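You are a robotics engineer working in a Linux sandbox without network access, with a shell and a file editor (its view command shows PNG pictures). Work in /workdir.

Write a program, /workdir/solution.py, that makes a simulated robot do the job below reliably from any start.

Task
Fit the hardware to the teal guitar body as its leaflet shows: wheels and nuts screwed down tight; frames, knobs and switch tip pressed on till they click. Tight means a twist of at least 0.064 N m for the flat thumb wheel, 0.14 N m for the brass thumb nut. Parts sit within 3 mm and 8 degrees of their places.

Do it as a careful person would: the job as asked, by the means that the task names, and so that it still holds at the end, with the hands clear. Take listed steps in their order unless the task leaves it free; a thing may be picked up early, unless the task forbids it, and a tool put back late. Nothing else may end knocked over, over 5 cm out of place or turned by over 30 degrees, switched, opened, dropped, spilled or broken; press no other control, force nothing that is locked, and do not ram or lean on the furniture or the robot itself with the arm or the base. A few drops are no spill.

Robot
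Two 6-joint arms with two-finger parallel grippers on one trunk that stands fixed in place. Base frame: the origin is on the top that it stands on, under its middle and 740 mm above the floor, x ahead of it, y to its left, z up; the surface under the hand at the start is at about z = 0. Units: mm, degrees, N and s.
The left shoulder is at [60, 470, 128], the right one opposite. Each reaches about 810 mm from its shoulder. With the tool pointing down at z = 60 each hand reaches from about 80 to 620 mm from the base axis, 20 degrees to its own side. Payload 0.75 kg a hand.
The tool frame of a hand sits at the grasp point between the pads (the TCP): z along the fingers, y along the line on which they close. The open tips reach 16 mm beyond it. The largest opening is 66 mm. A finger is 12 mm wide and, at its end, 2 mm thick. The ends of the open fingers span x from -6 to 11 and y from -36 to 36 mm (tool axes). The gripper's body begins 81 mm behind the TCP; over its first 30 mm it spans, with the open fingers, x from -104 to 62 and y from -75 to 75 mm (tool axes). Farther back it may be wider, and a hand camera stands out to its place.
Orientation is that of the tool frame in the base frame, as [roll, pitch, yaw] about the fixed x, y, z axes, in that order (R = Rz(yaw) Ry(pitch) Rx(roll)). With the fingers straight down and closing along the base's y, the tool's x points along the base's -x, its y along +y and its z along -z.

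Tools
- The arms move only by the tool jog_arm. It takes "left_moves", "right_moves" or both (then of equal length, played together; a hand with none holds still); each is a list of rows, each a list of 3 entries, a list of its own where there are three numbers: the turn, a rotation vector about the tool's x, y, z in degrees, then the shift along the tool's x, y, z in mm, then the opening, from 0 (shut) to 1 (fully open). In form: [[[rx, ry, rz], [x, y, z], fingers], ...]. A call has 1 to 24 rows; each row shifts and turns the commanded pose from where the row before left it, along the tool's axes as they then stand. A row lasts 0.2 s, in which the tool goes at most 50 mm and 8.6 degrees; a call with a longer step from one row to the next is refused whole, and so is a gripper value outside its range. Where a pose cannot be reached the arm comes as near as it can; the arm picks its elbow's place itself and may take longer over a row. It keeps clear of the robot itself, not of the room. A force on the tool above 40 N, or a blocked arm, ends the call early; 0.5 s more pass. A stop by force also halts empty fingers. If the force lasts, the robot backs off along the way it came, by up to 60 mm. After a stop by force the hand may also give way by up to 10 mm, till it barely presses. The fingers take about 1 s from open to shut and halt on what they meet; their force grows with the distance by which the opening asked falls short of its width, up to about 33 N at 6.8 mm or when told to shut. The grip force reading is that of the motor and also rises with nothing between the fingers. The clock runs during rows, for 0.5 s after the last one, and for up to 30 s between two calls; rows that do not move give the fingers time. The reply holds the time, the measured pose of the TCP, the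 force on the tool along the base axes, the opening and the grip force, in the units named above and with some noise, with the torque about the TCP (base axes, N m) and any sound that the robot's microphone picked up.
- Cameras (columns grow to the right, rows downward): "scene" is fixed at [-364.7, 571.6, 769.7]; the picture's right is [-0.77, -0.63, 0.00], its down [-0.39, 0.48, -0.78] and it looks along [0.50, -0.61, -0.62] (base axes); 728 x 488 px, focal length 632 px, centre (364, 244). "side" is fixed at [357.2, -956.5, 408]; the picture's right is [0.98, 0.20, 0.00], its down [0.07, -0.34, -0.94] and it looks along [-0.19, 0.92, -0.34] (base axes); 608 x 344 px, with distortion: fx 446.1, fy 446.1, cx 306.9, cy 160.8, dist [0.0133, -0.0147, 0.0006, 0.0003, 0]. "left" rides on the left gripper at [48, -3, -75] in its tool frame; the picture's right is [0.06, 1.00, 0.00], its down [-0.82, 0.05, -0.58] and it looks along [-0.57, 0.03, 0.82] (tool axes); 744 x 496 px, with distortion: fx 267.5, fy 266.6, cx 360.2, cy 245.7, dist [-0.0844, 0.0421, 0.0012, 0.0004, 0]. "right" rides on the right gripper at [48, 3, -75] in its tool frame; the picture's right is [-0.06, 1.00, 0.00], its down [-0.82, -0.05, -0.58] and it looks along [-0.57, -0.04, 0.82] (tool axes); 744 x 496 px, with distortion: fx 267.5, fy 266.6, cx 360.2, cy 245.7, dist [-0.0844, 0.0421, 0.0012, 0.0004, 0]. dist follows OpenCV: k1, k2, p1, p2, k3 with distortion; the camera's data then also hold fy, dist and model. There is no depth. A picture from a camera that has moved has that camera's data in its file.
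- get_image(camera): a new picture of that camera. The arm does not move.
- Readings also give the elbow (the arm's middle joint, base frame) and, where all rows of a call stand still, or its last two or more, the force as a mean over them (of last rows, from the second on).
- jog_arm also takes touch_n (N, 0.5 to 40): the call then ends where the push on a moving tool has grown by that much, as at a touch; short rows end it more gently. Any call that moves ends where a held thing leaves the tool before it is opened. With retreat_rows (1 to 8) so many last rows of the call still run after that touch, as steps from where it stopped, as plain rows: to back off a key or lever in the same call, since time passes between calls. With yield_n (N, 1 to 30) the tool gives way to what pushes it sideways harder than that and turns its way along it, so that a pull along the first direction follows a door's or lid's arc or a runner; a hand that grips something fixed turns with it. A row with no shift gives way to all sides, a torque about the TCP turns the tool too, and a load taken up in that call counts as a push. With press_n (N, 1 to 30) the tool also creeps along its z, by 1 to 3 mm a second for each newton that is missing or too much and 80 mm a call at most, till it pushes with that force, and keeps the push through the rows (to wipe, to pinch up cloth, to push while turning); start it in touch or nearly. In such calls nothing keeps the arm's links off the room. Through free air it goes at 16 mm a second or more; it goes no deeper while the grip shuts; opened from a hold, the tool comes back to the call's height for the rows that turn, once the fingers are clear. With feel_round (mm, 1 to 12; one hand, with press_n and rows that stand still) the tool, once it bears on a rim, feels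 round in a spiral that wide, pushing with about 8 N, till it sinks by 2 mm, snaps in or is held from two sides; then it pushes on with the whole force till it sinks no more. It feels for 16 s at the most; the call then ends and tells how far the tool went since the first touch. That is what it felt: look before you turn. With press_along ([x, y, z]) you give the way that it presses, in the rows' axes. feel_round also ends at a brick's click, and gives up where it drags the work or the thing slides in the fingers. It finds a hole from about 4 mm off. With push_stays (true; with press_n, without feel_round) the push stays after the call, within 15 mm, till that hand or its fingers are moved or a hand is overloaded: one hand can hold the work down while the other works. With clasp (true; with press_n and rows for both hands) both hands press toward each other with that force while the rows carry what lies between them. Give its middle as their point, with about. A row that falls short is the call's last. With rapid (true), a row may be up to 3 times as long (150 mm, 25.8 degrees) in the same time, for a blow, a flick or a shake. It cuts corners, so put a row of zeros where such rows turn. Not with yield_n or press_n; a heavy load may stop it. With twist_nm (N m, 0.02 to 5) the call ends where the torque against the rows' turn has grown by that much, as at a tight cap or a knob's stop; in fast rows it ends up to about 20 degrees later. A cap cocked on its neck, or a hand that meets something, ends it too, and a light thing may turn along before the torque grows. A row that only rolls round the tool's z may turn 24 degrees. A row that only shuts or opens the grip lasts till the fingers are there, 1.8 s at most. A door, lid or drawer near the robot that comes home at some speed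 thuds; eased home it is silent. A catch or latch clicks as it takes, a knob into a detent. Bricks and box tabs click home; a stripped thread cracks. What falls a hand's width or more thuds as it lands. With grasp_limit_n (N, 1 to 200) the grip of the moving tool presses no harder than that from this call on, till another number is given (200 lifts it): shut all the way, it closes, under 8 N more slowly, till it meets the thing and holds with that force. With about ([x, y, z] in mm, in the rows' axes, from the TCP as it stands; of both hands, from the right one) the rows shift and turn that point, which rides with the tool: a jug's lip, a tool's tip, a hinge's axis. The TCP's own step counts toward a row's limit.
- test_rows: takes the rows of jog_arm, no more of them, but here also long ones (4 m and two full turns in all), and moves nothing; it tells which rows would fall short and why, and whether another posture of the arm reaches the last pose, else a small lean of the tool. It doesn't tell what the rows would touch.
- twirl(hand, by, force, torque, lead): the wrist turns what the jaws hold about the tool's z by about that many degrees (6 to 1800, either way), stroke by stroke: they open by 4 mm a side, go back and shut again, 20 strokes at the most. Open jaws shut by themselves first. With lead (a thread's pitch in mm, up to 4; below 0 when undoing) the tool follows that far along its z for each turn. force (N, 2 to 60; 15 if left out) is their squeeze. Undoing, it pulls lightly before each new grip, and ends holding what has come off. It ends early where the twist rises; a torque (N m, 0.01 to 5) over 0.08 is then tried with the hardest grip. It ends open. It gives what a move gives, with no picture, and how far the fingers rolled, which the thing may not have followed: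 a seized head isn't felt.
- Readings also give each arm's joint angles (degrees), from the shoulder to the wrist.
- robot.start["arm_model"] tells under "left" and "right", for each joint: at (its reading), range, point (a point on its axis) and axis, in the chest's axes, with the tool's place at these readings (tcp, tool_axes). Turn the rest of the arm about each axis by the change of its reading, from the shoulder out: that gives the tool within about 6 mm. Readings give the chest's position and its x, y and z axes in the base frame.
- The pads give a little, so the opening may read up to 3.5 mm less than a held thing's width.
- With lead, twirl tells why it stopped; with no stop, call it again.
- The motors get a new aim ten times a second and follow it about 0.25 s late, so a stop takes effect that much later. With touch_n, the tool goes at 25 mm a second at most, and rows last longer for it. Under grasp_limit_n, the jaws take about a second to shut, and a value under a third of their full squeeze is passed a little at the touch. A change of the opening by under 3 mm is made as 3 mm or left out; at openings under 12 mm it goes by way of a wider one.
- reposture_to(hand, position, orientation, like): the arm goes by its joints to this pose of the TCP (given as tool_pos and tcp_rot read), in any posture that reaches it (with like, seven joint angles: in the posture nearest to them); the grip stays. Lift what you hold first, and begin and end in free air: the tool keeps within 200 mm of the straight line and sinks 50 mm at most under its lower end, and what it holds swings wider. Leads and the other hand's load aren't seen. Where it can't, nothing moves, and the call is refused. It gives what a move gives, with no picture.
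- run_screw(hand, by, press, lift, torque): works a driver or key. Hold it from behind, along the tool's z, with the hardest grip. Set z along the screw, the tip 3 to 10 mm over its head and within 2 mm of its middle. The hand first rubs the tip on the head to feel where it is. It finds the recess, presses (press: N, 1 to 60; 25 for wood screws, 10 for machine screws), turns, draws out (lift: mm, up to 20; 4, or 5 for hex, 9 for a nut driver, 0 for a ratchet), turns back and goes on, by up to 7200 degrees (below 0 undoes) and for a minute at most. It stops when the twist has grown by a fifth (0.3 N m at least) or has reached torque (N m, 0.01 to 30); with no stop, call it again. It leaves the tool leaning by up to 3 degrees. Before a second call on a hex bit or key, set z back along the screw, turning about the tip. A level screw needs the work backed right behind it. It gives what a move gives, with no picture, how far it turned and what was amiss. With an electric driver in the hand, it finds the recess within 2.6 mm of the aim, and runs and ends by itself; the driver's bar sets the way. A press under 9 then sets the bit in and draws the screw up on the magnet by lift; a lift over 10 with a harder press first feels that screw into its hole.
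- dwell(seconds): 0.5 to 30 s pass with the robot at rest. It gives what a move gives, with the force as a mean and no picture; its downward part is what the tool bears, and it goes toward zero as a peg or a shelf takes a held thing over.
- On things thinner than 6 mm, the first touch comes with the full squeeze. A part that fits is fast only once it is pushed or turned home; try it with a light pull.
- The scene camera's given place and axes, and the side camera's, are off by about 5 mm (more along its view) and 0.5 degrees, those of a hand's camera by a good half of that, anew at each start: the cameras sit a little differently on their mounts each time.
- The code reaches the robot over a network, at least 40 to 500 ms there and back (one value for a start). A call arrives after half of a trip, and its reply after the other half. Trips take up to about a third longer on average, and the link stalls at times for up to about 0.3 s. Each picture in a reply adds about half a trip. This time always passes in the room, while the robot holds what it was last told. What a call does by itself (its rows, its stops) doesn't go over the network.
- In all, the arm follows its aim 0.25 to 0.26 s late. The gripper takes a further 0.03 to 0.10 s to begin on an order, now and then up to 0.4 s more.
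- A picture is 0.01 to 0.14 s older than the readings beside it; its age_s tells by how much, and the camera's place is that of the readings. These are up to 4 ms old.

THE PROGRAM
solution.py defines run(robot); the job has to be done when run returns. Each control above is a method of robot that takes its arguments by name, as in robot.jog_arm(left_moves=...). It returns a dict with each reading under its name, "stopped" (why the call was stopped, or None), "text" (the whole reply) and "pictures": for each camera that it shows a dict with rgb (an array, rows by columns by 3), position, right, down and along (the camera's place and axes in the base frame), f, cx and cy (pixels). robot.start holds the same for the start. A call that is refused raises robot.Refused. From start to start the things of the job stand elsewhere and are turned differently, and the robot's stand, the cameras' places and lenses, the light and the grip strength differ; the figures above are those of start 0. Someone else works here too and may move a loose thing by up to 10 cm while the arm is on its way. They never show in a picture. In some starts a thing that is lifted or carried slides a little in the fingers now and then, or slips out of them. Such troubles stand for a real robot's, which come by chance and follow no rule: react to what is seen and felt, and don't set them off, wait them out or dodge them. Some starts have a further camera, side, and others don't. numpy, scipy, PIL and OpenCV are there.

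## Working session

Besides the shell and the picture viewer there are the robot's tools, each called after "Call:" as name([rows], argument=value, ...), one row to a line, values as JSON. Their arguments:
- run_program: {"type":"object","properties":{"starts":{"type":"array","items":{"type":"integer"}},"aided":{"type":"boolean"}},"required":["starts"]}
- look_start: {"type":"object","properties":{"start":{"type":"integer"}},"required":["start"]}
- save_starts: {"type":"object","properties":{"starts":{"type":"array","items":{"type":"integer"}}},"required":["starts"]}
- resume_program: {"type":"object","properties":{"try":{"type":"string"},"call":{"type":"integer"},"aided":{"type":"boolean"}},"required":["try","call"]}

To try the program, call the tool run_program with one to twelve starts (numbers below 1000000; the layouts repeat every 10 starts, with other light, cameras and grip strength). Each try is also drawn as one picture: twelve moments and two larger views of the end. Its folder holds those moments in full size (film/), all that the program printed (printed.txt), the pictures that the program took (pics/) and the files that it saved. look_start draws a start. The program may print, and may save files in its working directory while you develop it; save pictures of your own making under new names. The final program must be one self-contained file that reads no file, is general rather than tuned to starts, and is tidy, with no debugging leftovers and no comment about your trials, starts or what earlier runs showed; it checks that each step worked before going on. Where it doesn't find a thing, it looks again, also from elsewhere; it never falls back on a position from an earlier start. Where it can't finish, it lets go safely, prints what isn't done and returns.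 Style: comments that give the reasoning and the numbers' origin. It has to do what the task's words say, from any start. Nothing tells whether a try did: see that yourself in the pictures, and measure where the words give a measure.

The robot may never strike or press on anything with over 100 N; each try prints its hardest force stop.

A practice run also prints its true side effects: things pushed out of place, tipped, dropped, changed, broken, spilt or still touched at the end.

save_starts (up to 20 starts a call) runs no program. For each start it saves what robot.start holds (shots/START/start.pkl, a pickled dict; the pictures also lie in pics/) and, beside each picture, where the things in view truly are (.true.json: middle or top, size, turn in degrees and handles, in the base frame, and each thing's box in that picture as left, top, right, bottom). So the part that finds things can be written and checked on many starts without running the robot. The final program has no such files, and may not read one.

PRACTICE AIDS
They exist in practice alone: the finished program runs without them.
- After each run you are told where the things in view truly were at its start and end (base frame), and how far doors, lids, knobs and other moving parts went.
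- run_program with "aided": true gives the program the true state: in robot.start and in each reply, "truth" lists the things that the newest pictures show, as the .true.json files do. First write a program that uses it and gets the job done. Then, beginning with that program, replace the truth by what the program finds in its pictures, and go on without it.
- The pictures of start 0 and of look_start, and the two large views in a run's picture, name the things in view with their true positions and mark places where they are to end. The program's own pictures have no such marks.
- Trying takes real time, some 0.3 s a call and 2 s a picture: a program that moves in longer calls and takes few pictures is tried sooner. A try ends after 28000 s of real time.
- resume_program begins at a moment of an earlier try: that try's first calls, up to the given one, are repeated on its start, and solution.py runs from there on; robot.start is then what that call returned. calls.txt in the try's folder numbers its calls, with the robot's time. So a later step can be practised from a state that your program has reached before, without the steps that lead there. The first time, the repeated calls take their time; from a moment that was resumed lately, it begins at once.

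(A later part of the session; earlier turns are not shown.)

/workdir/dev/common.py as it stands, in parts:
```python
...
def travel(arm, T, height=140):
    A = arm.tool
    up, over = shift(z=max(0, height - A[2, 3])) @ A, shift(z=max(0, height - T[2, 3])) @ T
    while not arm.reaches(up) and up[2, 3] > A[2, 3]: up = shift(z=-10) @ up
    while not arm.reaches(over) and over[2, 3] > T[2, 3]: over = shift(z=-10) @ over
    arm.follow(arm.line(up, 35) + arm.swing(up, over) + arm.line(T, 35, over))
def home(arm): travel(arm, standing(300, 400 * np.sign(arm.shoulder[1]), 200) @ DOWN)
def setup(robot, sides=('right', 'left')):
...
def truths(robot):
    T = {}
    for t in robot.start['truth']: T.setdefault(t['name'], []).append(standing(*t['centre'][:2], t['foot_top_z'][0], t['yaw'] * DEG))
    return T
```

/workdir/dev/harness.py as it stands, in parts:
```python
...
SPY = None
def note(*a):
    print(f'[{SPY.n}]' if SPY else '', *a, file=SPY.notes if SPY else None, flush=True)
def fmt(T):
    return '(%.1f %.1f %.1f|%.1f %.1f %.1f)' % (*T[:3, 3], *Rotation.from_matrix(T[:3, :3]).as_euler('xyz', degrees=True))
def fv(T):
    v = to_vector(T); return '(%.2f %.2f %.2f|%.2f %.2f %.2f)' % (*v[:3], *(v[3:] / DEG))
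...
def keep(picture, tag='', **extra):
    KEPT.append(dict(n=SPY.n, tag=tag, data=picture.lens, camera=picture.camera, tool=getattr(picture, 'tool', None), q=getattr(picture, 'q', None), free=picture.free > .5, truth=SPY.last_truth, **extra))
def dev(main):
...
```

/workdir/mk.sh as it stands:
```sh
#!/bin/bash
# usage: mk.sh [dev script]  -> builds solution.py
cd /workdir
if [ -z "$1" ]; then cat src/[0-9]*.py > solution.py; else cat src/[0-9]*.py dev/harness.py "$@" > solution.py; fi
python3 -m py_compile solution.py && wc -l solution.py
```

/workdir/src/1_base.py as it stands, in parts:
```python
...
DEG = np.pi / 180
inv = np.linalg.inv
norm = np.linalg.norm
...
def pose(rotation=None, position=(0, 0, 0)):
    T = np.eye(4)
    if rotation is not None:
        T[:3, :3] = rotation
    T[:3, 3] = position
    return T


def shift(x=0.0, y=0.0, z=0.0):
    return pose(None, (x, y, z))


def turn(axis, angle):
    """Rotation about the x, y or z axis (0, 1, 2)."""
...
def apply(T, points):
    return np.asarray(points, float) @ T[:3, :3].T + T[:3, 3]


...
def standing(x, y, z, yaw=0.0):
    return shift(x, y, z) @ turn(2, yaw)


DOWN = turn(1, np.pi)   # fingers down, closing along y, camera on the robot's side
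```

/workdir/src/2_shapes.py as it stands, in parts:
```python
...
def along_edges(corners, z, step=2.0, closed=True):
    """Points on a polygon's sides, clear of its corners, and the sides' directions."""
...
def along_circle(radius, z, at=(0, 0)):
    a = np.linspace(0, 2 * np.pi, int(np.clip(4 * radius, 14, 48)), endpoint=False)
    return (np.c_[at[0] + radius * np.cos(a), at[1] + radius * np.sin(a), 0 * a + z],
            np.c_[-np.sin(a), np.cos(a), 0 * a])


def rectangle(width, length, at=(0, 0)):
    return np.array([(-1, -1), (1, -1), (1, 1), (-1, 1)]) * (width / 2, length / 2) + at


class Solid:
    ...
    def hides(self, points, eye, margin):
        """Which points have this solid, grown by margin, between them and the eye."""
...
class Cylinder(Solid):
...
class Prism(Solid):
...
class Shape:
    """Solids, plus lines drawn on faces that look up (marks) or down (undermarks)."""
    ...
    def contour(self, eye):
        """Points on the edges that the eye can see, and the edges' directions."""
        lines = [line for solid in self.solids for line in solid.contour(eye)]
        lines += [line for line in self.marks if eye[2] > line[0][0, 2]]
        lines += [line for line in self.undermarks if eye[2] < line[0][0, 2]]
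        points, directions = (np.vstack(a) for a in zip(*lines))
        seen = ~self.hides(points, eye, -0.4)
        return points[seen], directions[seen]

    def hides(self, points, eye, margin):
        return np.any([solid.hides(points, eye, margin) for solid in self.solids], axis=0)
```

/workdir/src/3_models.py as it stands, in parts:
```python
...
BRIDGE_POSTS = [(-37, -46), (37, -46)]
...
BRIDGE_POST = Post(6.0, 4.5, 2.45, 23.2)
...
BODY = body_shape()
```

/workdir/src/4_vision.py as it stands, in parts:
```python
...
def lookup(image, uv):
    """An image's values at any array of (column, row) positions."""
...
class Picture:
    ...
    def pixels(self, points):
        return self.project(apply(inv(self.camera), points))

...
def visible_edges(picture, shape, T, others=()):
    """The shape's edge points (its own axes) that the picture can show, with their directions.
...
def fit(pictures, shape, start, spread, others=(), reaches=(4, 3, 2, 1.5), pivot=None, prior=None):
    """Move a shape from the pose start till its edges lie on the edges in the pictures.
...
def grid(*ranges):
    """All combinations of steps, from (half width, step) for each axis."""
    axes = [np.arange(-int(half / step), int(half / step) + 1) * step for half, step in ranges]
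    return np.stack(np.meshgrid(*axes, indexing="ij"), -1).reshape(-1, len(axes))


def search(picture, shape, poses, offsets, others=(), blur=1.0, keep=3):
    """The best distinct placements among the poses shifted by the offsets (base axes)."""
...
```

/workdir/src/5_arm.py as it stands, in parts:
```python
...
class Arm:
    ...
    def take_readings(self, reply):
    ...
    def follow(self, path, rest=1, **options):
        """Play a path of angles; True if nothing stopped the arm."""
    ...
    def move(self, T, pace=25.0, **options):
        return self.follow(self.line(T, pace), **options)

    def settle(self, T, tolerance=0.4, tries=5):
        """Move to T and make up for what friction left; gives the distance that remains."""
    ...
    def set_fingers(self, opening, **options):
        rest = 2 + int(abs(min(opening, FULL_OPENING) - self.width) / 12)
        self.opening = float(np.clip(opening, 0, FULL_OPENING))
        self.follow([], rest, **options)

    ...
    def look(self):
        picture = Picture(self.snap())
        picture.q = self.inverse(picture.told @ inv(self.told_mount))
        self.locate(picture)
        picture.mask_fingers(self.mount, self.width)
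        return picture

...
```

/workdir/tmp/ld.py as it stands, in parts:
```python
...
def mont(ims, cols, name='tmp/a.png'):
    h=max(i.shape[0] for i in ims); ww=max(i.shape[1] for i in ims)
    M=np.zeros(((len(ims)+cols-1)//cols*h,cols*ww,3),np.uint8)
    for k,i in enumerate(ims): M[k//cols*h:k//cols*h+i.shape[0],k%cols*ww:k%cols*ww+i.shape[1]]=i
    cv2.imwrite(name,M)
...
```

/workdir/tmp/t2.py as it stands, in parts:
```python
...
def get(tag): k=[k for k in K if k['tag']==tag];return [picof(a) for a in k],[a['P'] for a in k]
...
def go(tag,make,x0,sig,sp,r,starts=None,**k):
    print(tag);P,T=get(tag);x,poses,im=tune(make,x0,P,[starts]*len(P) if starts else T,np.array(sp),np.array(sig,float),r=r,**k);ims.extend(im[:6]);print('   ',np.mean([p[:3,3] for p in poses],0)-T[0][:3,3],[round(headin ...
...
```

View /workdir/tmp/a.png

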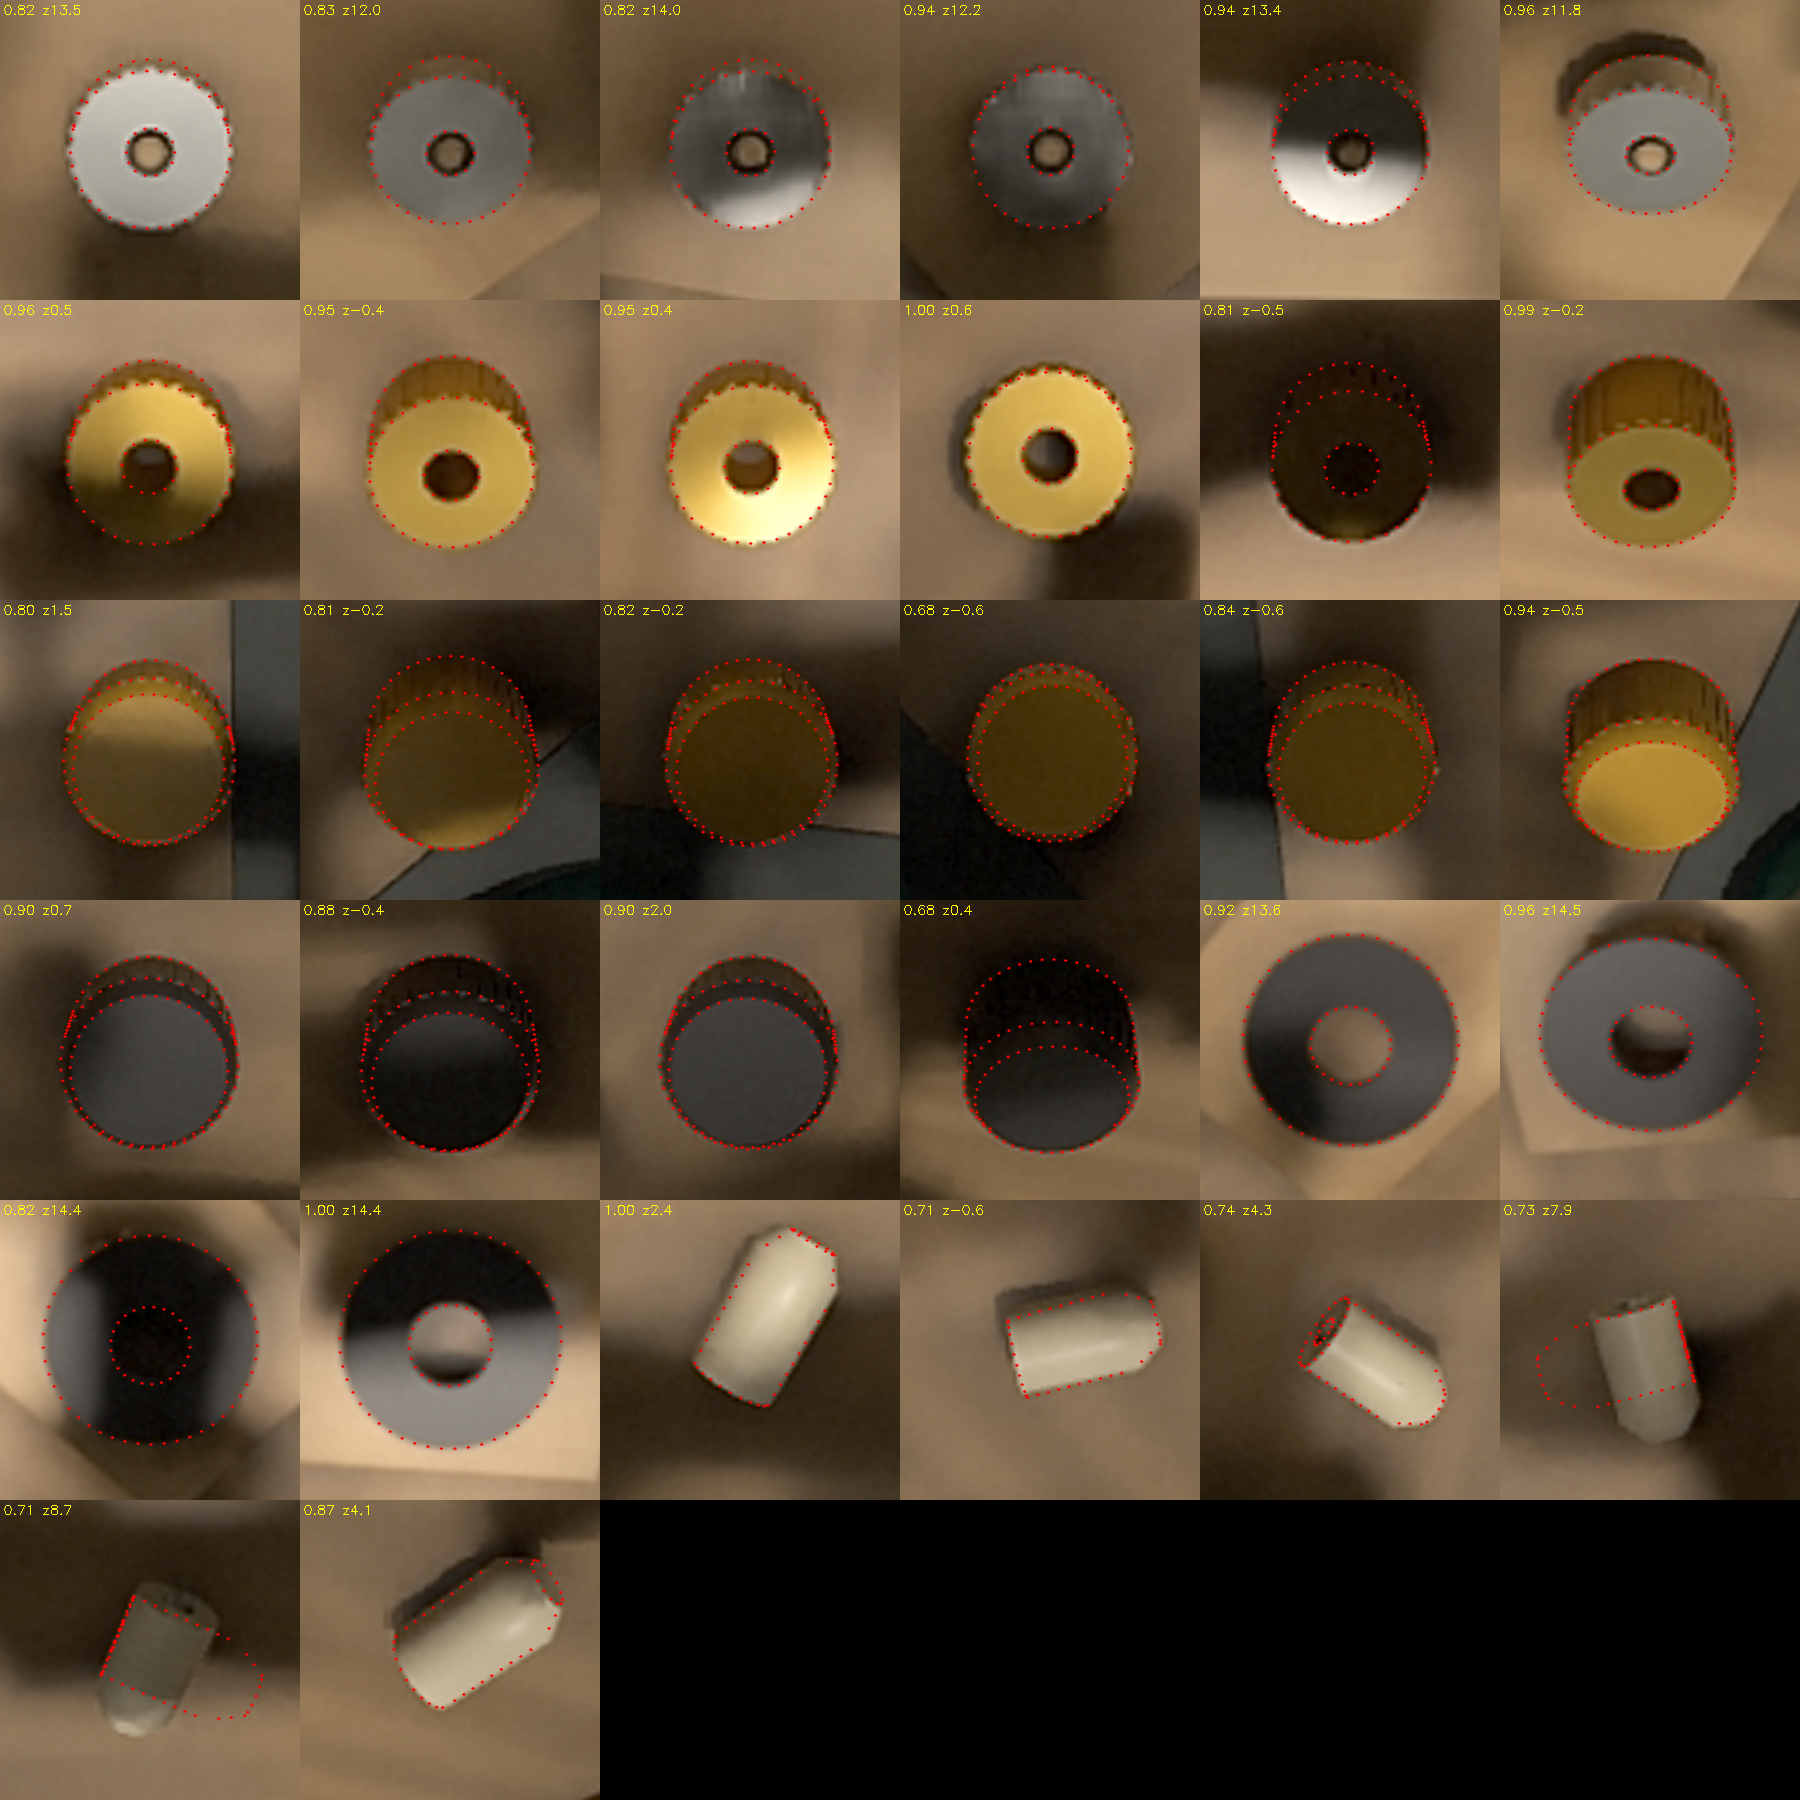

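```bash
cd /workdir && python3 - <<'E'
s=open('src/2_shapes.py').read()
s=s.replace('''        points, directions = (np.vstack(a) for a in zip(*lines))
        seen = ~self.hides(points, eye, -0.4)
        return points[seen], directions[seen]
''','''        points, directions = (np.vstack(a) for a in zip(*lines))
        # Where an edge is foreshortened its points would pile up, so they are thinned out.
        length = norm(np.cross(directions, points - eye), axis=1) / norm(points - eye, axis=1)
        seen = (np.diff(np.floor(np.cumsum(np.minimum(1.2 * length, 1))), prepend=0) > 0)
        seen &= (length > 0.2) & ~self.hides(points, eye, -0.4)
        return points[seen], directions[seen]
''')
open('src/2_shapes.py','w').write(s)
E
cat > tmp/t3.py <<'E'
exec(open('/workdir/tmp/t2.py').read().split("go('flat")[0])
tip=lambda r,h1,rt,h: Shape([Cylinder(r,0,h1,edges='foot sides'),Cylinder(r,h1,h,edges='top sides',top_radius=rt)],[],[along_circle(2.3,0)])
go('tip',tip,[6.3,16,3.5,22],[1,2,1,2],[5,5,.7,.1,.01,.001][::1],40,starts=[standing(209,-312,6.3,a*DEG)@turn(1,np.pi/2) for a in (150,155)],half=25)
def bridge(w,l,h,hole,d,sw,sl,sp): return Shape([Prism(rectangle(w,l),0,h)],[along_circle(hole,h,(0,y*d)) for y in(-1,1)]+[along_edges(rectangle(sw,sl,(0,(k-2.5)*sp)),14) for k in range(6)])
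go('silver bridge',bridge,[14,90,11.5,3,37,6,7,10.4],[.5,.5,2,1,.1,1,1,.5],YS,130)
def pickup(w,l,h,r,a,b): return Shape([Prism(rectangle(w,l),0,h)],[along_circle(r,h,(x*a,(k-2.5)*b)) for x in(-1,1) for k in range(6)])
go('black pickup',pickup,[38,70,34,2.4,9,10],[.5,.3,.5,1,1,.5],YS,130)
def frame(w,l,a,b,h):
    bars=[Prism(rectangle((w-a)/2,l,(s*(w+a)/4,0)),0,h,'') for s in(-1,1)]+[Prism(rectangle(w,(l-b)/2,(0,s*(l+b)/4)),0,h,'') for s in(-1,1)]
    return Shape(bars,[along_edges(rectangle(*r),z) for r in((w,l),(a,b)) for z in(0,h)])
go('cream pickup frame',frame,[47,90,39,71,9],[.5,.2,1,1,.5],YS,130)
def guard(*v): c=np.reshape(v[:12],(6,2));return Shape([Prism(c,0,3,'top')],[along_circle(v[16],3,v[12:14]),along_circle(v[16],3,v[14:16])])
P,T=get('white pickguard');X,Y=np.meshgrid(np.arange(-60,60,.1),np.arange(35,-35,-.1))
cv2.imwrite('tmp/b.png',np.vstack([lookup(P[i].fine,P[i].pixels(apply(T[0],np.dstack([X,Y,0*X+3]))))[:,:,::-1] for i in (0,3)]))
mont(ims,6)
E
time python3 tmp/t3.py
```

```text
tip
  params [ 6.12 16.49  2.01 21.37] rms 0.16
    [-4.07 12.26  2.59] [np.float64(-29.4), np.float64(149.8), np.float64(-30.6), np.float64(150.7), np.float64(147.3), np.float64(-28.8)]
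silver bridge
  params [13.66 89.62 10.23  3.24 37.08  5.79  6.46 10.37] rms 0.23
    [-4.52 -3.59 -1.1 ] [np.float64(93.5), np.float64(92.8), np.float64(93.8), np.float64(93.9)]
black pickup
  params [37.28 69.42 34.62  2.32  9.1  10.12] rms 0.17
    [-1.05 -4.4  -0.42] [np.float64(-28.6), np.float64(-28.6), np.float64(-28.6), np.float64(-28.7), np.float64(-28.8), np.float64(-28.6), np.float64(-29.0)]
cream pickup frame
  params [47.3  89.99 39.76 71.69  8.07] rms 0.13
    [ 0.06 -3.44  1.64] [np.float64(-68.3), np.float64(-68.4), np.float64(-68.5), np.float64(-68.3)][ WARN:0@10.896] global loadsave.cpp:1063 imwrite_ Unsupported depth image for selected encoder is fallbacked to CV_8U.

real	0m11.118s
user	0m15.806s
sys	0m0.371s
```

View /workdir/tmp/a.png

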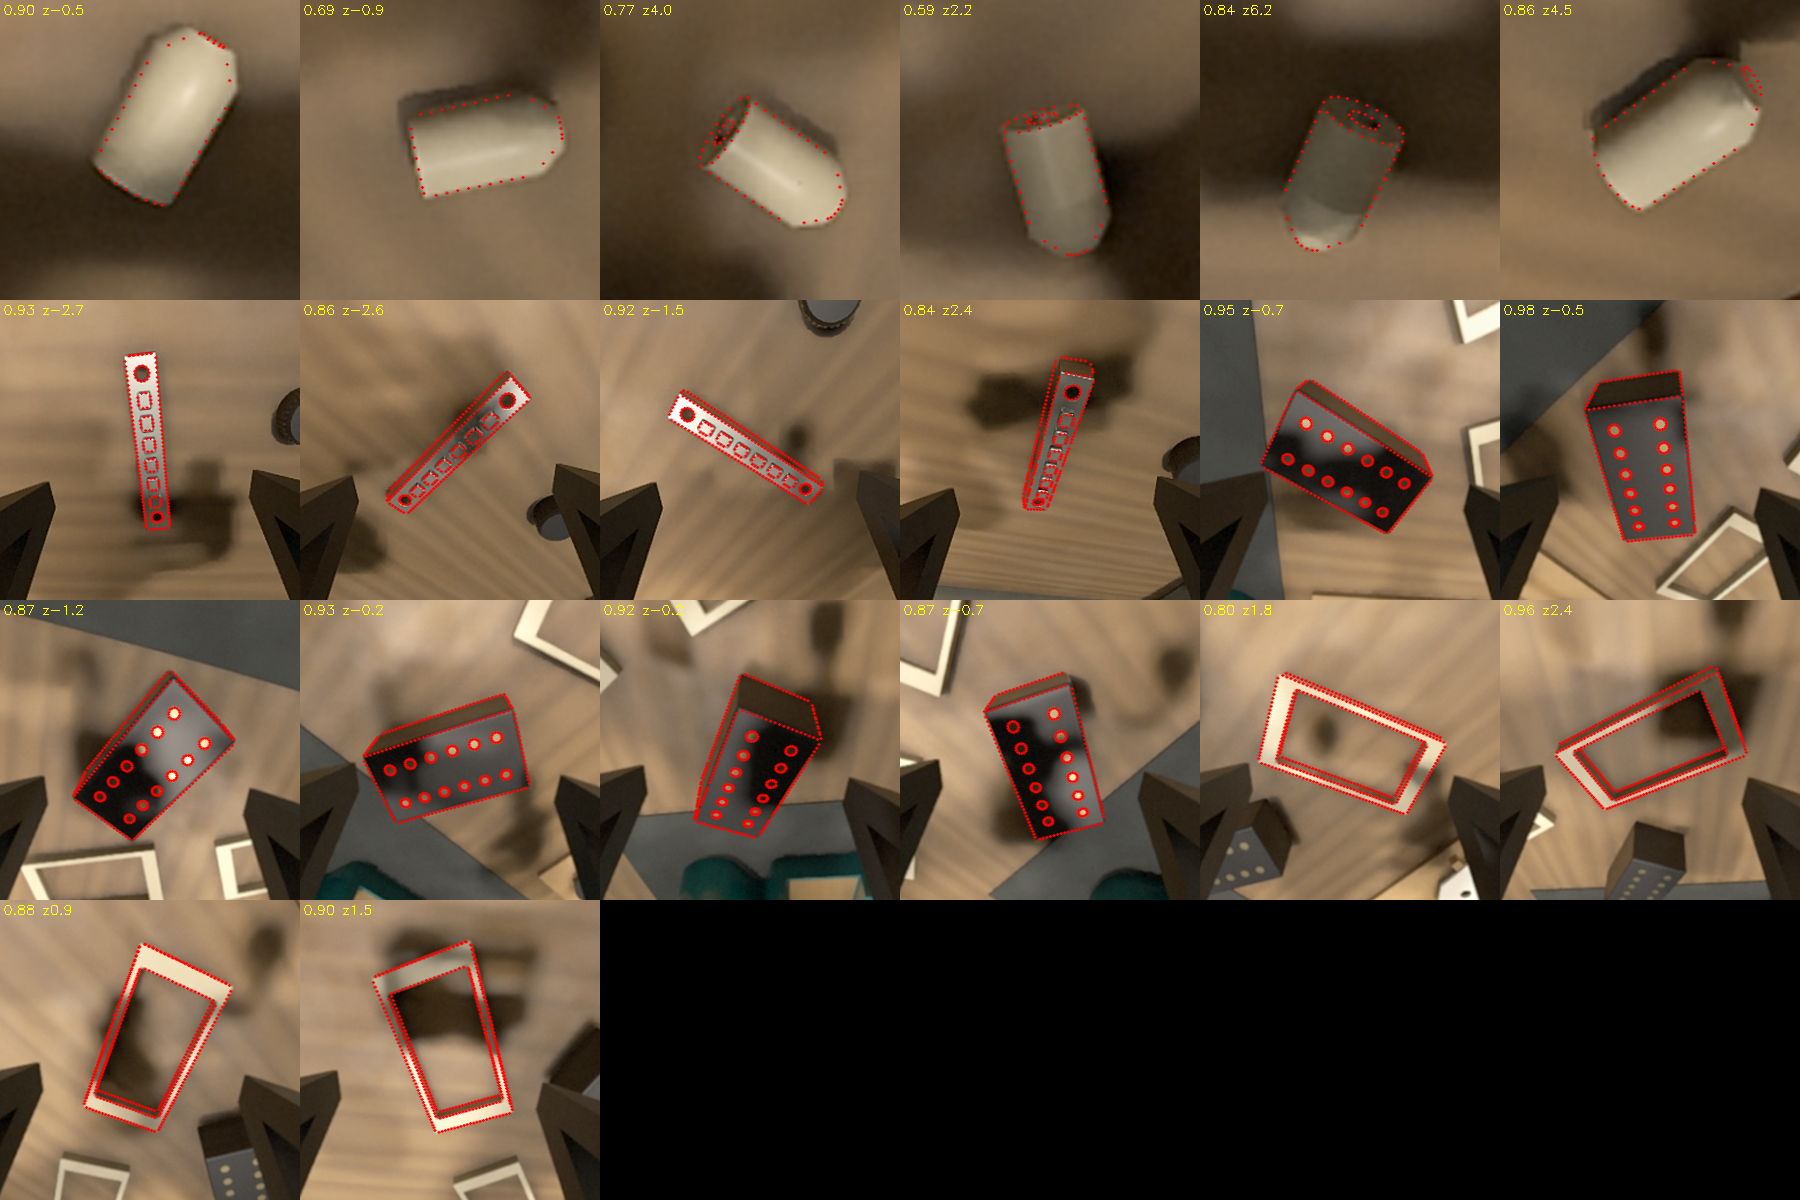

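View /workdir/tmp/b.png

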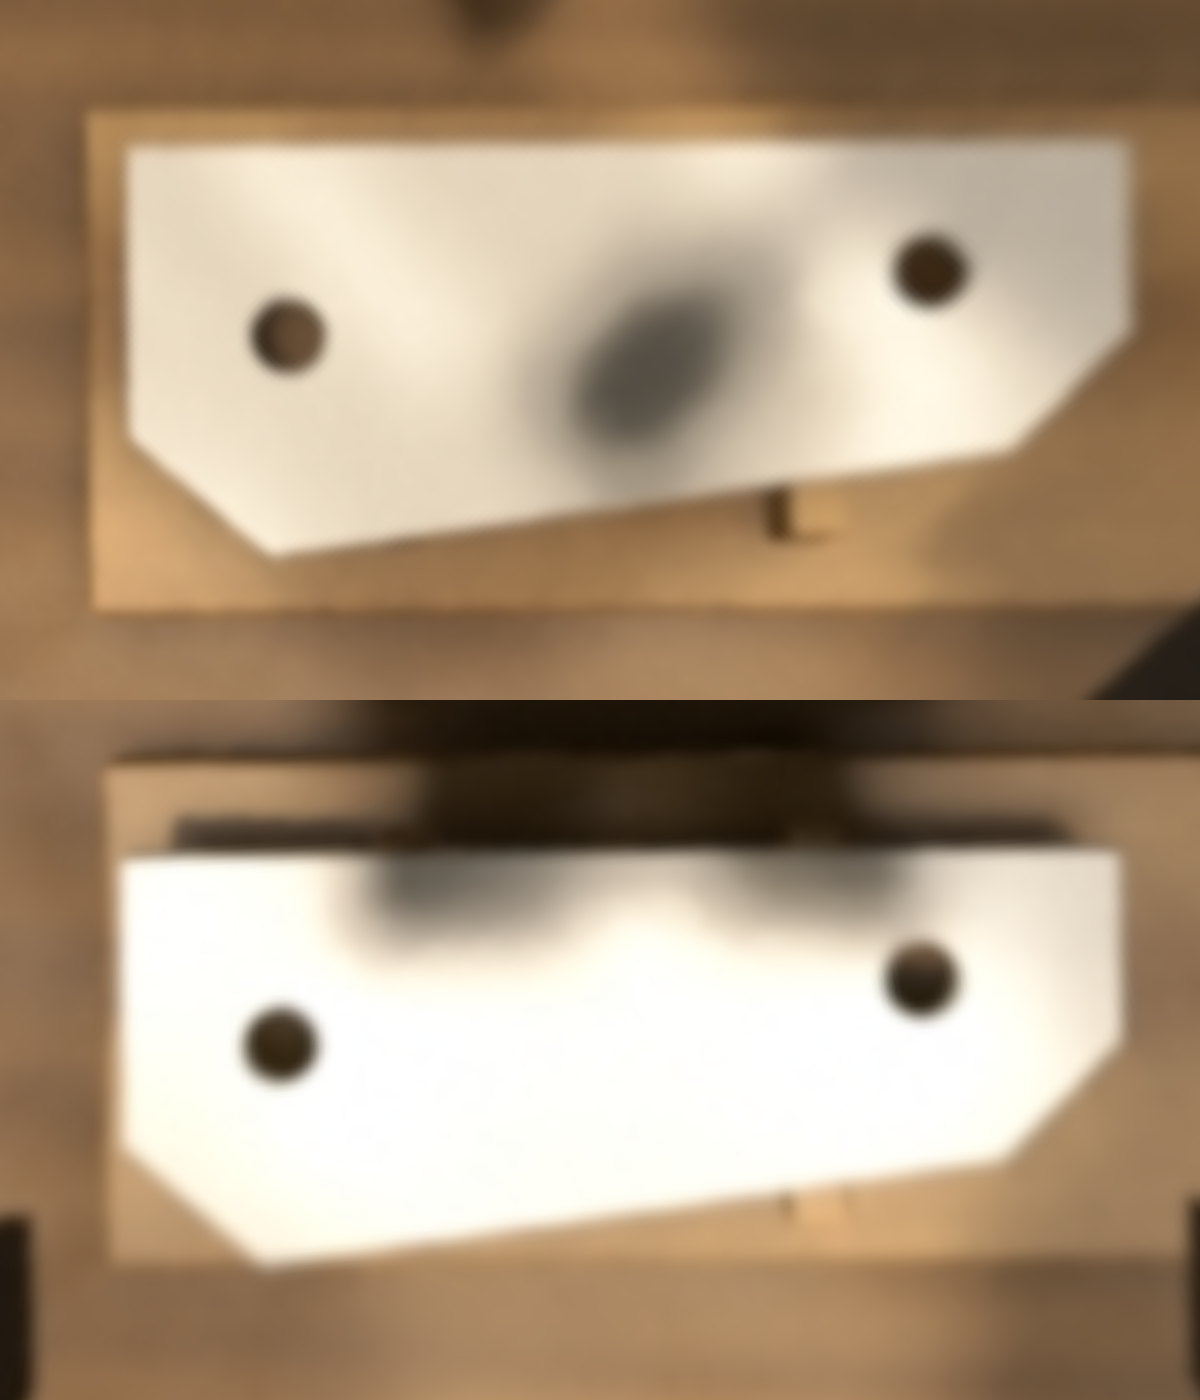

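```bash
cd /workdir && cat >> src/3_models.py <<'E'


# ---------------------------------------------------------------- the parts
# A part's frame has its origin in the middle of its underside, z up and y along its length.

def washer_shape(radius, height, hole, edges="top foot sides"):
    return Shape([Cylinder(radius, 0, height, edges=edges)],
                 [along_circle(hole, height)], [along_circle(hole, 0)])


def plate_shape(corners, height, hole, holes, edges="top foot sides", marks=()):
    return Shape([Prism(corners, 0, height, edges)],
                 [along_circle(hole, height, at) for at in holes] + list(marks),
                 [along_circle(hole, 0, at) for at in holes])


def frame_shape():
    outer, inner, height = (47.2, 90), (39.6, 71.6), 9
    bars = [Prism(rectangle(3.8, 90, (side * 21.7, 0)), 0, height, "") for side in (-1, 1)]
    bars += [Prism(rectangle(47.2, 9.2, (0, side * 40.4)), 0, height, "") for side in (-1, 1)]
    return Shape(bars, [along_edges(rectangle(*size), z)
                        for size in (outer, inner) for z in (0, height)])


PICKUP = Shape([Prism(rectangle(37.5, 69.6), 0, 34)],
               [along_circle(2.35, 34, (x, y)) for x in (-9.1, 9.1) for y in np.linspace(-25.4, 25.4, 6)])
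FRAME = frame_shape()
WHEEL = washer_shape(9.5, 6, 2.85)
NUT = washer_shape(9.5, 11.7, 3.2)
RING = washer_shape(17.4, 3, 6.45, "top")
BRIDGE = plate_shape(rectangle(13.7, 89.7), 11, 3.2, [(0, -37), (0, 37)])
TAILPIECE = plate_shape(rectangle(18.7, 103.7), 12, 3.7, [(0, -41), (0, 41)])
GUARD = plate_shape([(20.5, -50), (20.5, 50), (-8.5, 50), (-20.5, 35.7), (-10.7, -38), (1.2, -50)],
                    3, 3.7, [(7.5, -30), (1.5, 34)], "top")
KNOB = Shape([Cylinder(12.6, 0, 13), Cylinder(11, 13, 15.7, edges="top")], [], [along_circle(3.3, 0)])
TIP = Shape([Cylinder(6.3, 0, 16, edges="foot sides"),
             Cylinder(6.3, 16, 21, edges="top sides", top_radius=3.3)], [], [along_circle(2.3, 0)])
E
cat >> dev/common.py <<'E'
PAD = 16.2
def crop(p, items, at, r, name, size=420):
    uv = p.pixels(np.array([at]))[0]; z = size / 2 / r
    M = np.array([[z, 0, z * (r - uv[0])], [0, z, z * (r - uv[1])]])
    im = cv2.warpAffine((255 * (p.lens['rgb'] / 255) ** .7).astype(np.uint8)[:, :, ::-1], M, (size, size), flags=cv2.INTER_CUBIC)
    for k, (shape, T) in enumerate(items):
        pts, _ = visible_edges(p, shape, T, [it for j, it in enumerate(items) if j != k])
        for u, v in p.pixels(apply(T, pts)) @ M[:, :2].T + M[:, 2]: cv2.circle(im, (int(u * 8), int(v * 8)), 7, [(0, 0, 255), (255, 0, 255), (0, 255, 0)][k % 3], -1, cv2.LINE_AA, 3)
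    cv2.putText(im, f'{SPY.n} {name}', (3, 14), 0, .5, (0, 255, 255), 1); cv2.imwrite(f'c_{SPY.n:04d}.png', im)
def find(arm, shape, P, yaw_doubt, half=7):
    pic = arm.look()
    c = search(pic, shape, [P], grid((half, .7), (half, .7), (0, 1)))
    f = max((fit([pic], shape, T, [5, 5, 1.5, .01, .01, yaw_doubt]) for T in c), key=lambda f: f.support)
    note('find', fmt(f.pose), round(f.support, 2), f.count); keep(pic, 'find', P=f.pose); crop(pic, [(shape, f.pose)], f.pose[:3, 3], 110, 'find')
    return f.pose
def state(arm, tag, ref=None):
    note(tag, fmt(arm.tool) if ref is None else fv(inv(ref[0]) @ arm.tool @ ref[1]), 'w', arm.width, 'F', arm.force)
def pick(arm, shape, P, G, width, yaw_doubt=1e-4, **k):
    arm.opening = min(66, width + 14)
    travel(arm, shift(z=45) @ P @ G)
    P = find(arm, shape, P, yaw_doubt)
    arm.move(shift(z=18) @ P @ G); arm.settle(shift(z=15) @ P @ G, .8, 3)
    P = find(arm, shape, P, yaw_doubt, 2)
    arm.move(shift(z=3) @ P @ G, 8); note('settle', arm.settle(P @ G, .5, 4)); state(arm, 'at grasp', (P @ G, np.eye(4)))
    arm.set_fingers(0, **k); state(arm, 'closed', (P @ G, np.eye(4)))
    grip = inv(arm.tool) @ P
    arm.move(shift(z=25) @ arm.tool, 8); state(arm, 'lifted')
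    return grip
def in_hand(arm, pic, shape, grip, spread):
    f = fit([pic], shape, pic.tool @ grip, spread)
    g = inv(pic.tool) @ f.pose
    note('in hand', fv(inv(grip) @ g), round(f.support, 2), f.count)
    return g
def align(arm, S, shape, grip, place, gap, spread, others=(), n=2):
    B = S.body
    travel(arm, shift(z=gap + 12) @ B @ place @ inv(grip))
    arm.move(shift(z=gap + 4) @ B @ place @ inv(grip), 8)
    g0 = grip
    for i in range(n):
        pic = arm.look(); grip = in_hand(arm, pic, shape, g0, spread)
        f = fit([pic], BODY, B, [2, 2, 2, .01, .01, .01], [(shape, pic.tool @ grip)] + [(s, B @ p) for s, p in others], reaches=(5, 3, 2, 1.5))
        note('body', fv(inv(B @ place) @ f.pose @ place), round(f.support, 2), f.count, ' part rel', fv(inv(f.pose @ place) @ pic.tool @ grip), 'moved', fv(inv(arm.tool) @ pic.tool))
        keep(pic, 'align', P=pic.tool @ grip, B=f.pose); crop(pic, [(shape, pic.tool @ grip), (BODY, f.pose)], (pic.tool @ grip)[:3, 3], 110, 'align')
        B = f.pose
        note('settle', arm.settle(shift(z=gap) @ B @ place @ inv(grip), .35, 5))
    return B @ place, grip
def snapshot(arm, at, name, r=110):
    pic = arm.look(); keep(pic, name); crop(pic, [], at, r, name)
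E
cat > dev/x5.py <<'E'
def main(robot):
    (L, R), S = setup(robot, ['right'])
    T = truths(robot)
    for i in (0, 1):
        P = standing(*T['flat thumb wheel'][i][:3, 3], 20 * DEG)
        G = shift(x=0.5, z=PAD + 0.3) @ DOWN
        grip = pick(R, WHEEL, P, G, 19)
        place = standing(*BRIDGE_POSTS[i], BRIDGE_POST.top, 50 * DEG)
        X, grip = align(R, S, WHEEL, grip, place, 3, [1, 1, .7, .02, .02, 1e-4])
        ref = X, grip
        state(R, 'hover', ref)
        if i == 0:
            R.move(shift(z=-10) @ R.tool, 2, touch_n=4); state(R, 'touch', ref); snapshot(R, X[:3, 3], 'touch')
        R.follow([], 10, press_n=5, feel_round=3); state(R, 'feel', ref); snapshot(R, X[:3, 3], 'feel')
        for k in range(3):
            r = robot.twirl(hand='right', by=720, force=20, torque=0.09, lead=0.8 if i == 0 else 2.0); R.take_readings(r); R.lag *= 0; state(R, 'twirl', ref); snapshot(R, X[:3, 3], 'twirl')
        R.set_fingers(30); R.move(shift(z=40) @ R.tool, 10); snapshot(R, X[:3, 3], 'after')
    home(R)
run = dev(main)
E
cat > tmp/show.py <<'E'
import sys,glob,cv2,numpy as np
run=glob.glob(f'/workdir/runs/{sys.argv[1]}*')[0];lo,hi=(int(a) for a in (sys.argv[2:4] if len(sys.argv)>3 else (0,9999)))
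fs=[f for f in sorted(glob.glob(run+'/c_*.png')) if lo<=int(f.split('c_')[-1][:4])<=hi][:30]
ims=[cv2.imread(f) for f in fs];cols=4 if len(ims)<=12 else 5
h=max(i.shape[0] for i in ims);w=max(i.shape[1] for i in ims);M=np.zeros(((len(ims)+cols-1)//cols*h,cols*w,3),np.uint8)
for k,i in enumerate(ims): M[k//cols*h:k//cols*h+i.shape[0],k%cols*w:k%cols*w+i.shape[1]]=i
cv2.imwrite('/workdir/tmp/a.png',M)
E
./mk.sh dev/common.py dev/x5.py
```

```text
898 solution.py
```

Call:
run_program(starts=[0], aided=true)

```text
start 0: the program ran to its end; ended at 393 s after 96 calls; force stops 0; side effects: none; picture: runs/011_start0/film.png
truly, at the start (base frame, mm): silver pickup middle [85.0, 195.0, 17.0], turned 68.0 degrees; black pickup middle [299.0, 231.0, 17.0], turned -29.0 degrees; silver bridge middle [535.0, -346.0, 7.0], turned 93.0 degrees; black tailpiece middle [77.0, -309.0, 6.0], turned -106.0 degrees; black switch ring middle [432.0, 236.0, 16.0], turned -91.0 degrees; white pickguard middle [432.0, 341.0, 16.0], turned -91.0 degrees; cream pickup frame middle [195.0, 278.0, 5.0], turned -61.0 degrees; cream pickup frame middle [315.0, 328.0, 5.0], turned -68.0 degrees; flat thumb wheel middle [363.0, -298.0, 15.0], turned -94.0 degrees; brass thumb nut middle [266.0, -422.0, 6.0], turned -98.0 degrees; flat thumb wheel middle [418.0, -302.0, 15.0], turned -94.0 degrees; brass thumb nut middle [332.0, -426.0, 12.0], turned 137.0 degrees; gold guitar knob middle [191.0, -454.0, 8.0], turned -104.0 degrees; gold guitar knob middle [245.0, -258.0, 8.0], turned -179.0 degrees; black guitar knob middle [138.0, -103.0, 8.0], turned 57.0 degrees; black guitar knob middle [520.0, -270.0, 8.0], turned 73.0 degrees
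truly, at the end (base frame, mm): silver pickup middle [85.0, 195.0, 17.0], turned 68.0 degrees; black pickup middle [299.0, 231.0, 17.0], turned -29.0 degrees; silver bridge middle [535.0, -346.0, 7.0], turned 93.0 degrees; black tailpiece middle [77.0, -309.0, 6.0], turned -106.0 degrees; black switch ring middle [432.0, 236.0, 16.0], turned -91.0 degrees; white pickguard middle [432.0, 341.0, 16.0], turned -91.0 degrees; cream pickup frame middle [195.0, 278.0, 5.0], turned -61.0 degrees; cream pickup frame middle [315.0, 328.0, 5.0], turned -68.0 degrees; flat thumb wheel middle [303.0, -104.0, 51.0], turned 42.0 degrees; brass thumb nut middle [266.0, -422.0, 6.0], turned -98.0 degrees; flat thumb wheel middle [377.0, -104.0, 51.0], turned -86.0 degrees; brass thumb nut middle [332.0, -427.0, 12.0], turned 137.0 degrees; gold guitar knob middle [191.0, -454.0, 8.0], turned -104.0 degrees; gold guitar knob middle [245.0, -258.0, 8.0], turned -179.0 degrees; black guitar knob middle [138.0, -103.0, 8.0], turned 57.0 degrees; black guitar knob middle [520.0, -270.0, 8.0], turned 73.0 degrees
```

```bash
cd /workdir && cut -c1-600 runs/011_start0/notes.txt; python3 tmp/show.py 011
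```

```text
[4] left 0.9507042253521126 (1.21 2.25 -0.29|0.17 0.16 -0.04)
[5] right 0.9791666666666666 (-1.44 -1.32 -1.08|-0.01 -0.07 -0.06)
[8] right 0 (-1.44 20.74 1.57|1.91 1.24 -3.84) 0.97 581
[10] right 1 (1.01 0.56 -0.02|0.04 0.16 -0.03) 0.96 683
[12] right 2 (-1.06 0.02 0.34|-0.01 -0.29 0.03) 0.96 534
[14] right 3 (0.03 -0.37 1.01|0.09 -0.03 0.03) 0.99 434
[16] right 4 (0.63 0.54 -0.92|-0.18 0.13 0.02) 0.96 322
[16]      (340.5 -65.6 41.4|0.0 -0.0 -0.3) [ 0.   -0.69  1.01 -2.18  0.37 -1.07]
[19] find (358.5 -306.2 12.6|-0.0 -0.1 20.0) 0.83 70
[24] find (358.4 -306.3 12.8|-0.1 -0.1 20.0) 0.9 71
[29] settle 2.85055946917557
[29] at grasp (1.94 0.78 1.94|0.02 0.31 0.27) w 33.0 F [-0.2  1.2 -3. ]
[30] closed (1.47 0.61 1.64|0.02 0.22 0.16) w 16.7 F [-0.38 -0.04 -0.62]
[31] lifted (356.7 -305.7 50.9|180.0 -0.6 -159.8) w 16.7 F [-0.4  0.  -3.5]
[34] in hand (0.54 0.43 0.08|-0.04 0.29 0.00) 1.0 44
[34] body (-0.47 -0.46 0.37|-0.03 -0.11 -0.01) 0.96 301  part rel (0.92 1.24 6.80|-0.40 0.24 0.68) moved (0.24 -0.67 0.13|0.00 0.02 -0.07)
[39] settle 1.533383609906355
[40] in hand (0.55 0.37 0.00|-0.15 0.16 0.00) 0.98 45
[40] body (-0.07 0.32 0.02|0.05 -0.03 0.00) 0.96 290  part rel (-0.90 -0.34 1.54|-0.12 0.13 -0.01) moved (0.16 -0.22 0.06|-0.03 0.04 -0.05)
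[43] settle 0.27057545900808816
[43] hover (-0.06 0.26 3.15|0.16 0.00 0.24) w 16.7 F [-0.1 -1.  -2.4]
[44]   < jog_arm {'touch_n': 4} STOP:stopped in row 6 (right hand): the force on the tool changed by as much as was asked; the commanded pose now lies on the row's line, as far along as the tool got stopped in row 6 (right hand): the force on the tool changed by as much as was asked; the commanded pose now lies on the row's line, as far along as the tool got
[44] touch (2.22 0.14 0.56|0.15 -0.70 0.08) w 16.7 F [2.2 1.9 2.5]
[46]   < jog_arm {'press_n': 5, 'feel_round': 3} STOP:stopped in row 10 (right hand): it sank and bears again, or is held from two sides; the commanded pose is now the measured one the right tool went since the first touch: [-2.3, -3.2, -16.3] | stopped in row 10 (right hand): it sank and bears again, or is held from two sides; the commanded pose is now the measured one
[46] feel (-0.45 0.13 -15.74|0.58 -1.99 0.36) w 16.7 F [0.8  1.83 6.18]
[48]   < twirl {'hand': 'right', 'by': 720, 'force': 20, 'torque': 0.09, 'lead': 0.8} STOP:the twist at the wrist rose to the torque asked for fingers rolled: 22.0 | strokes: 2 | stopped: the twist at the wrist rose to the torque asked for
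[48] twirl (0.53 0.41 -15.68|1.13 -2.23 -20.53) w 26.9 F [1.14 1.64 0.52]
[50]   < twirl {'hand': 'right', 'by': 720, 'force': 20, 'torque': 0.09, 'lead': 0.8} STOP:the twist at the wrist rose to the torque asked for fingers rolled: 31.0 | strokes: 2 | stopped: the twist at the wrist rose to the torque asked for
[50] twirl (-0.12 0.12 -16.09|0.83 -2.26 8.18) w 27.9 F [0.79 1.28 0.41]
[52]   < twirl {'hand': 'right', 'by': 720, 'force': 20, 'torque': 0.09, 'lead': 0.8} STOP:the twist at the wrist rose to the torque asked for fingers rolled: 216.0 | strokes: 5 | stopped: the twist at the wrist rose to the torque asked for
[52] twirl (6.49 3.49 -16.61|0.34 -2.12 27.02) w 66.0 F [-0.76 -0.5   0.04]
[58] find (413.8 -310.2 12.6|-0.0 -0.1 20.0) 0.86 69
[63] find (413.2 -310.4 13.0|-0.0 -0.1 20.0) 0.94 71
[68] settle 1.1634717672481751
[68] at grasp (0.54 0.09 1.03|0.02 0.17 -0.12) w 33.0 F [ 4.7  2.7 -0.8]
[69] closed (0.68 0.04 1.04|-0.08 0.17 -0.02) w 16.5 F [ 5.04  2.36 -0.35]
[70] lifted (412.3 -310.8 51.0|-180.0 -0.5 -159.9) w 16.5 F [ 0.5  1.  -4.2]
[73] in hand (0.27 -0.07 0.10|0.03 0.10 0.00) 0.95 42
[73] body (-0.40 -0.04 0.83|-0.04 -0.09 0.05) 0.88 212  part rel (-0.11 -0.02 5.33|-0.17 0.18 0.15) moved (0.13 -0.18 0.00|-0.02 0.06 -0.06)
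[78] settle 2.220889731019966
[79] in hand (0.25 -0.10 0.12|0.10 -0.03 -0.00) 0.9 42
[79] body (-0.14 -0.00 0.01|-0.01 -0.03 0.02) 0.88 198  part rel (-1.23 -0.58 1.28|0.12 0.40 0.08) moved (-0.08 -0.22 -0.04|-0.03 0.06 0.01)
[84] settle 0.9172772029293175
[84] hover (0.17 0.51 3.73|-0.12 -0.18 -0.11) w 16.5 F [4.9 5.6 1.1]
[85]   < jog_arm {'press_n': 5, 'feel_round': 3} STOP:stopped in row 10 (right hand): it sank and bears again, or is held from two sides; the commanded pose is now the measured one the right tool went since the first touch: [-0.7, -1.4, -16.3] | stopped in row 10 (right hand): it sank and bears again, or is held from two sides; the commanded pose is now the measured one
[85] feel (-0.27 0.22 -15.53|0.01 -0.78 -0.06) w 16.5 F [1.58 1.39 5.38]
[87]   < twirl {'hand': 'right', 'by': 720, 'force': 20, 'torque': 0.09, 'lead': 2.0} STOP:the twist at the wrist rose to the torque asked for fingers rolled: 177.0 | strokes: 4 | stopped: the twist at the wrist rose to the torque asked for
[87] twirl (-0.22 0.32 -13.81|-0.01 -0.22 4.40) w 66.0 F [ 0.06  0.1  -0.03]
[89]   < twirl {'hand': 'right', 'by': 720, 'force': 20, 'torque': 0.09, 'lead': 2.0} STOP:None fingers rolled: 162.0 | strokes: 4
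[89] twirl (2.87 -1.12 -20.54|-1.80 2.18 -177.01) w 65.6 F [-0.04  0.66  0.88]
[91]   < twirl {'hand': 'right', 'by': 720, 'force': 20, 'torque': 0.09, 'lead': 2.0} STOP:None fingers rolled: 62.0 | strokes: 2
[91] twirl (1.56 3.27 -20.13|-1.13 2.30 -136.37) w 66.0 F [-2.08 -1.26  2.51]
[96] real 130 cpu 2
```

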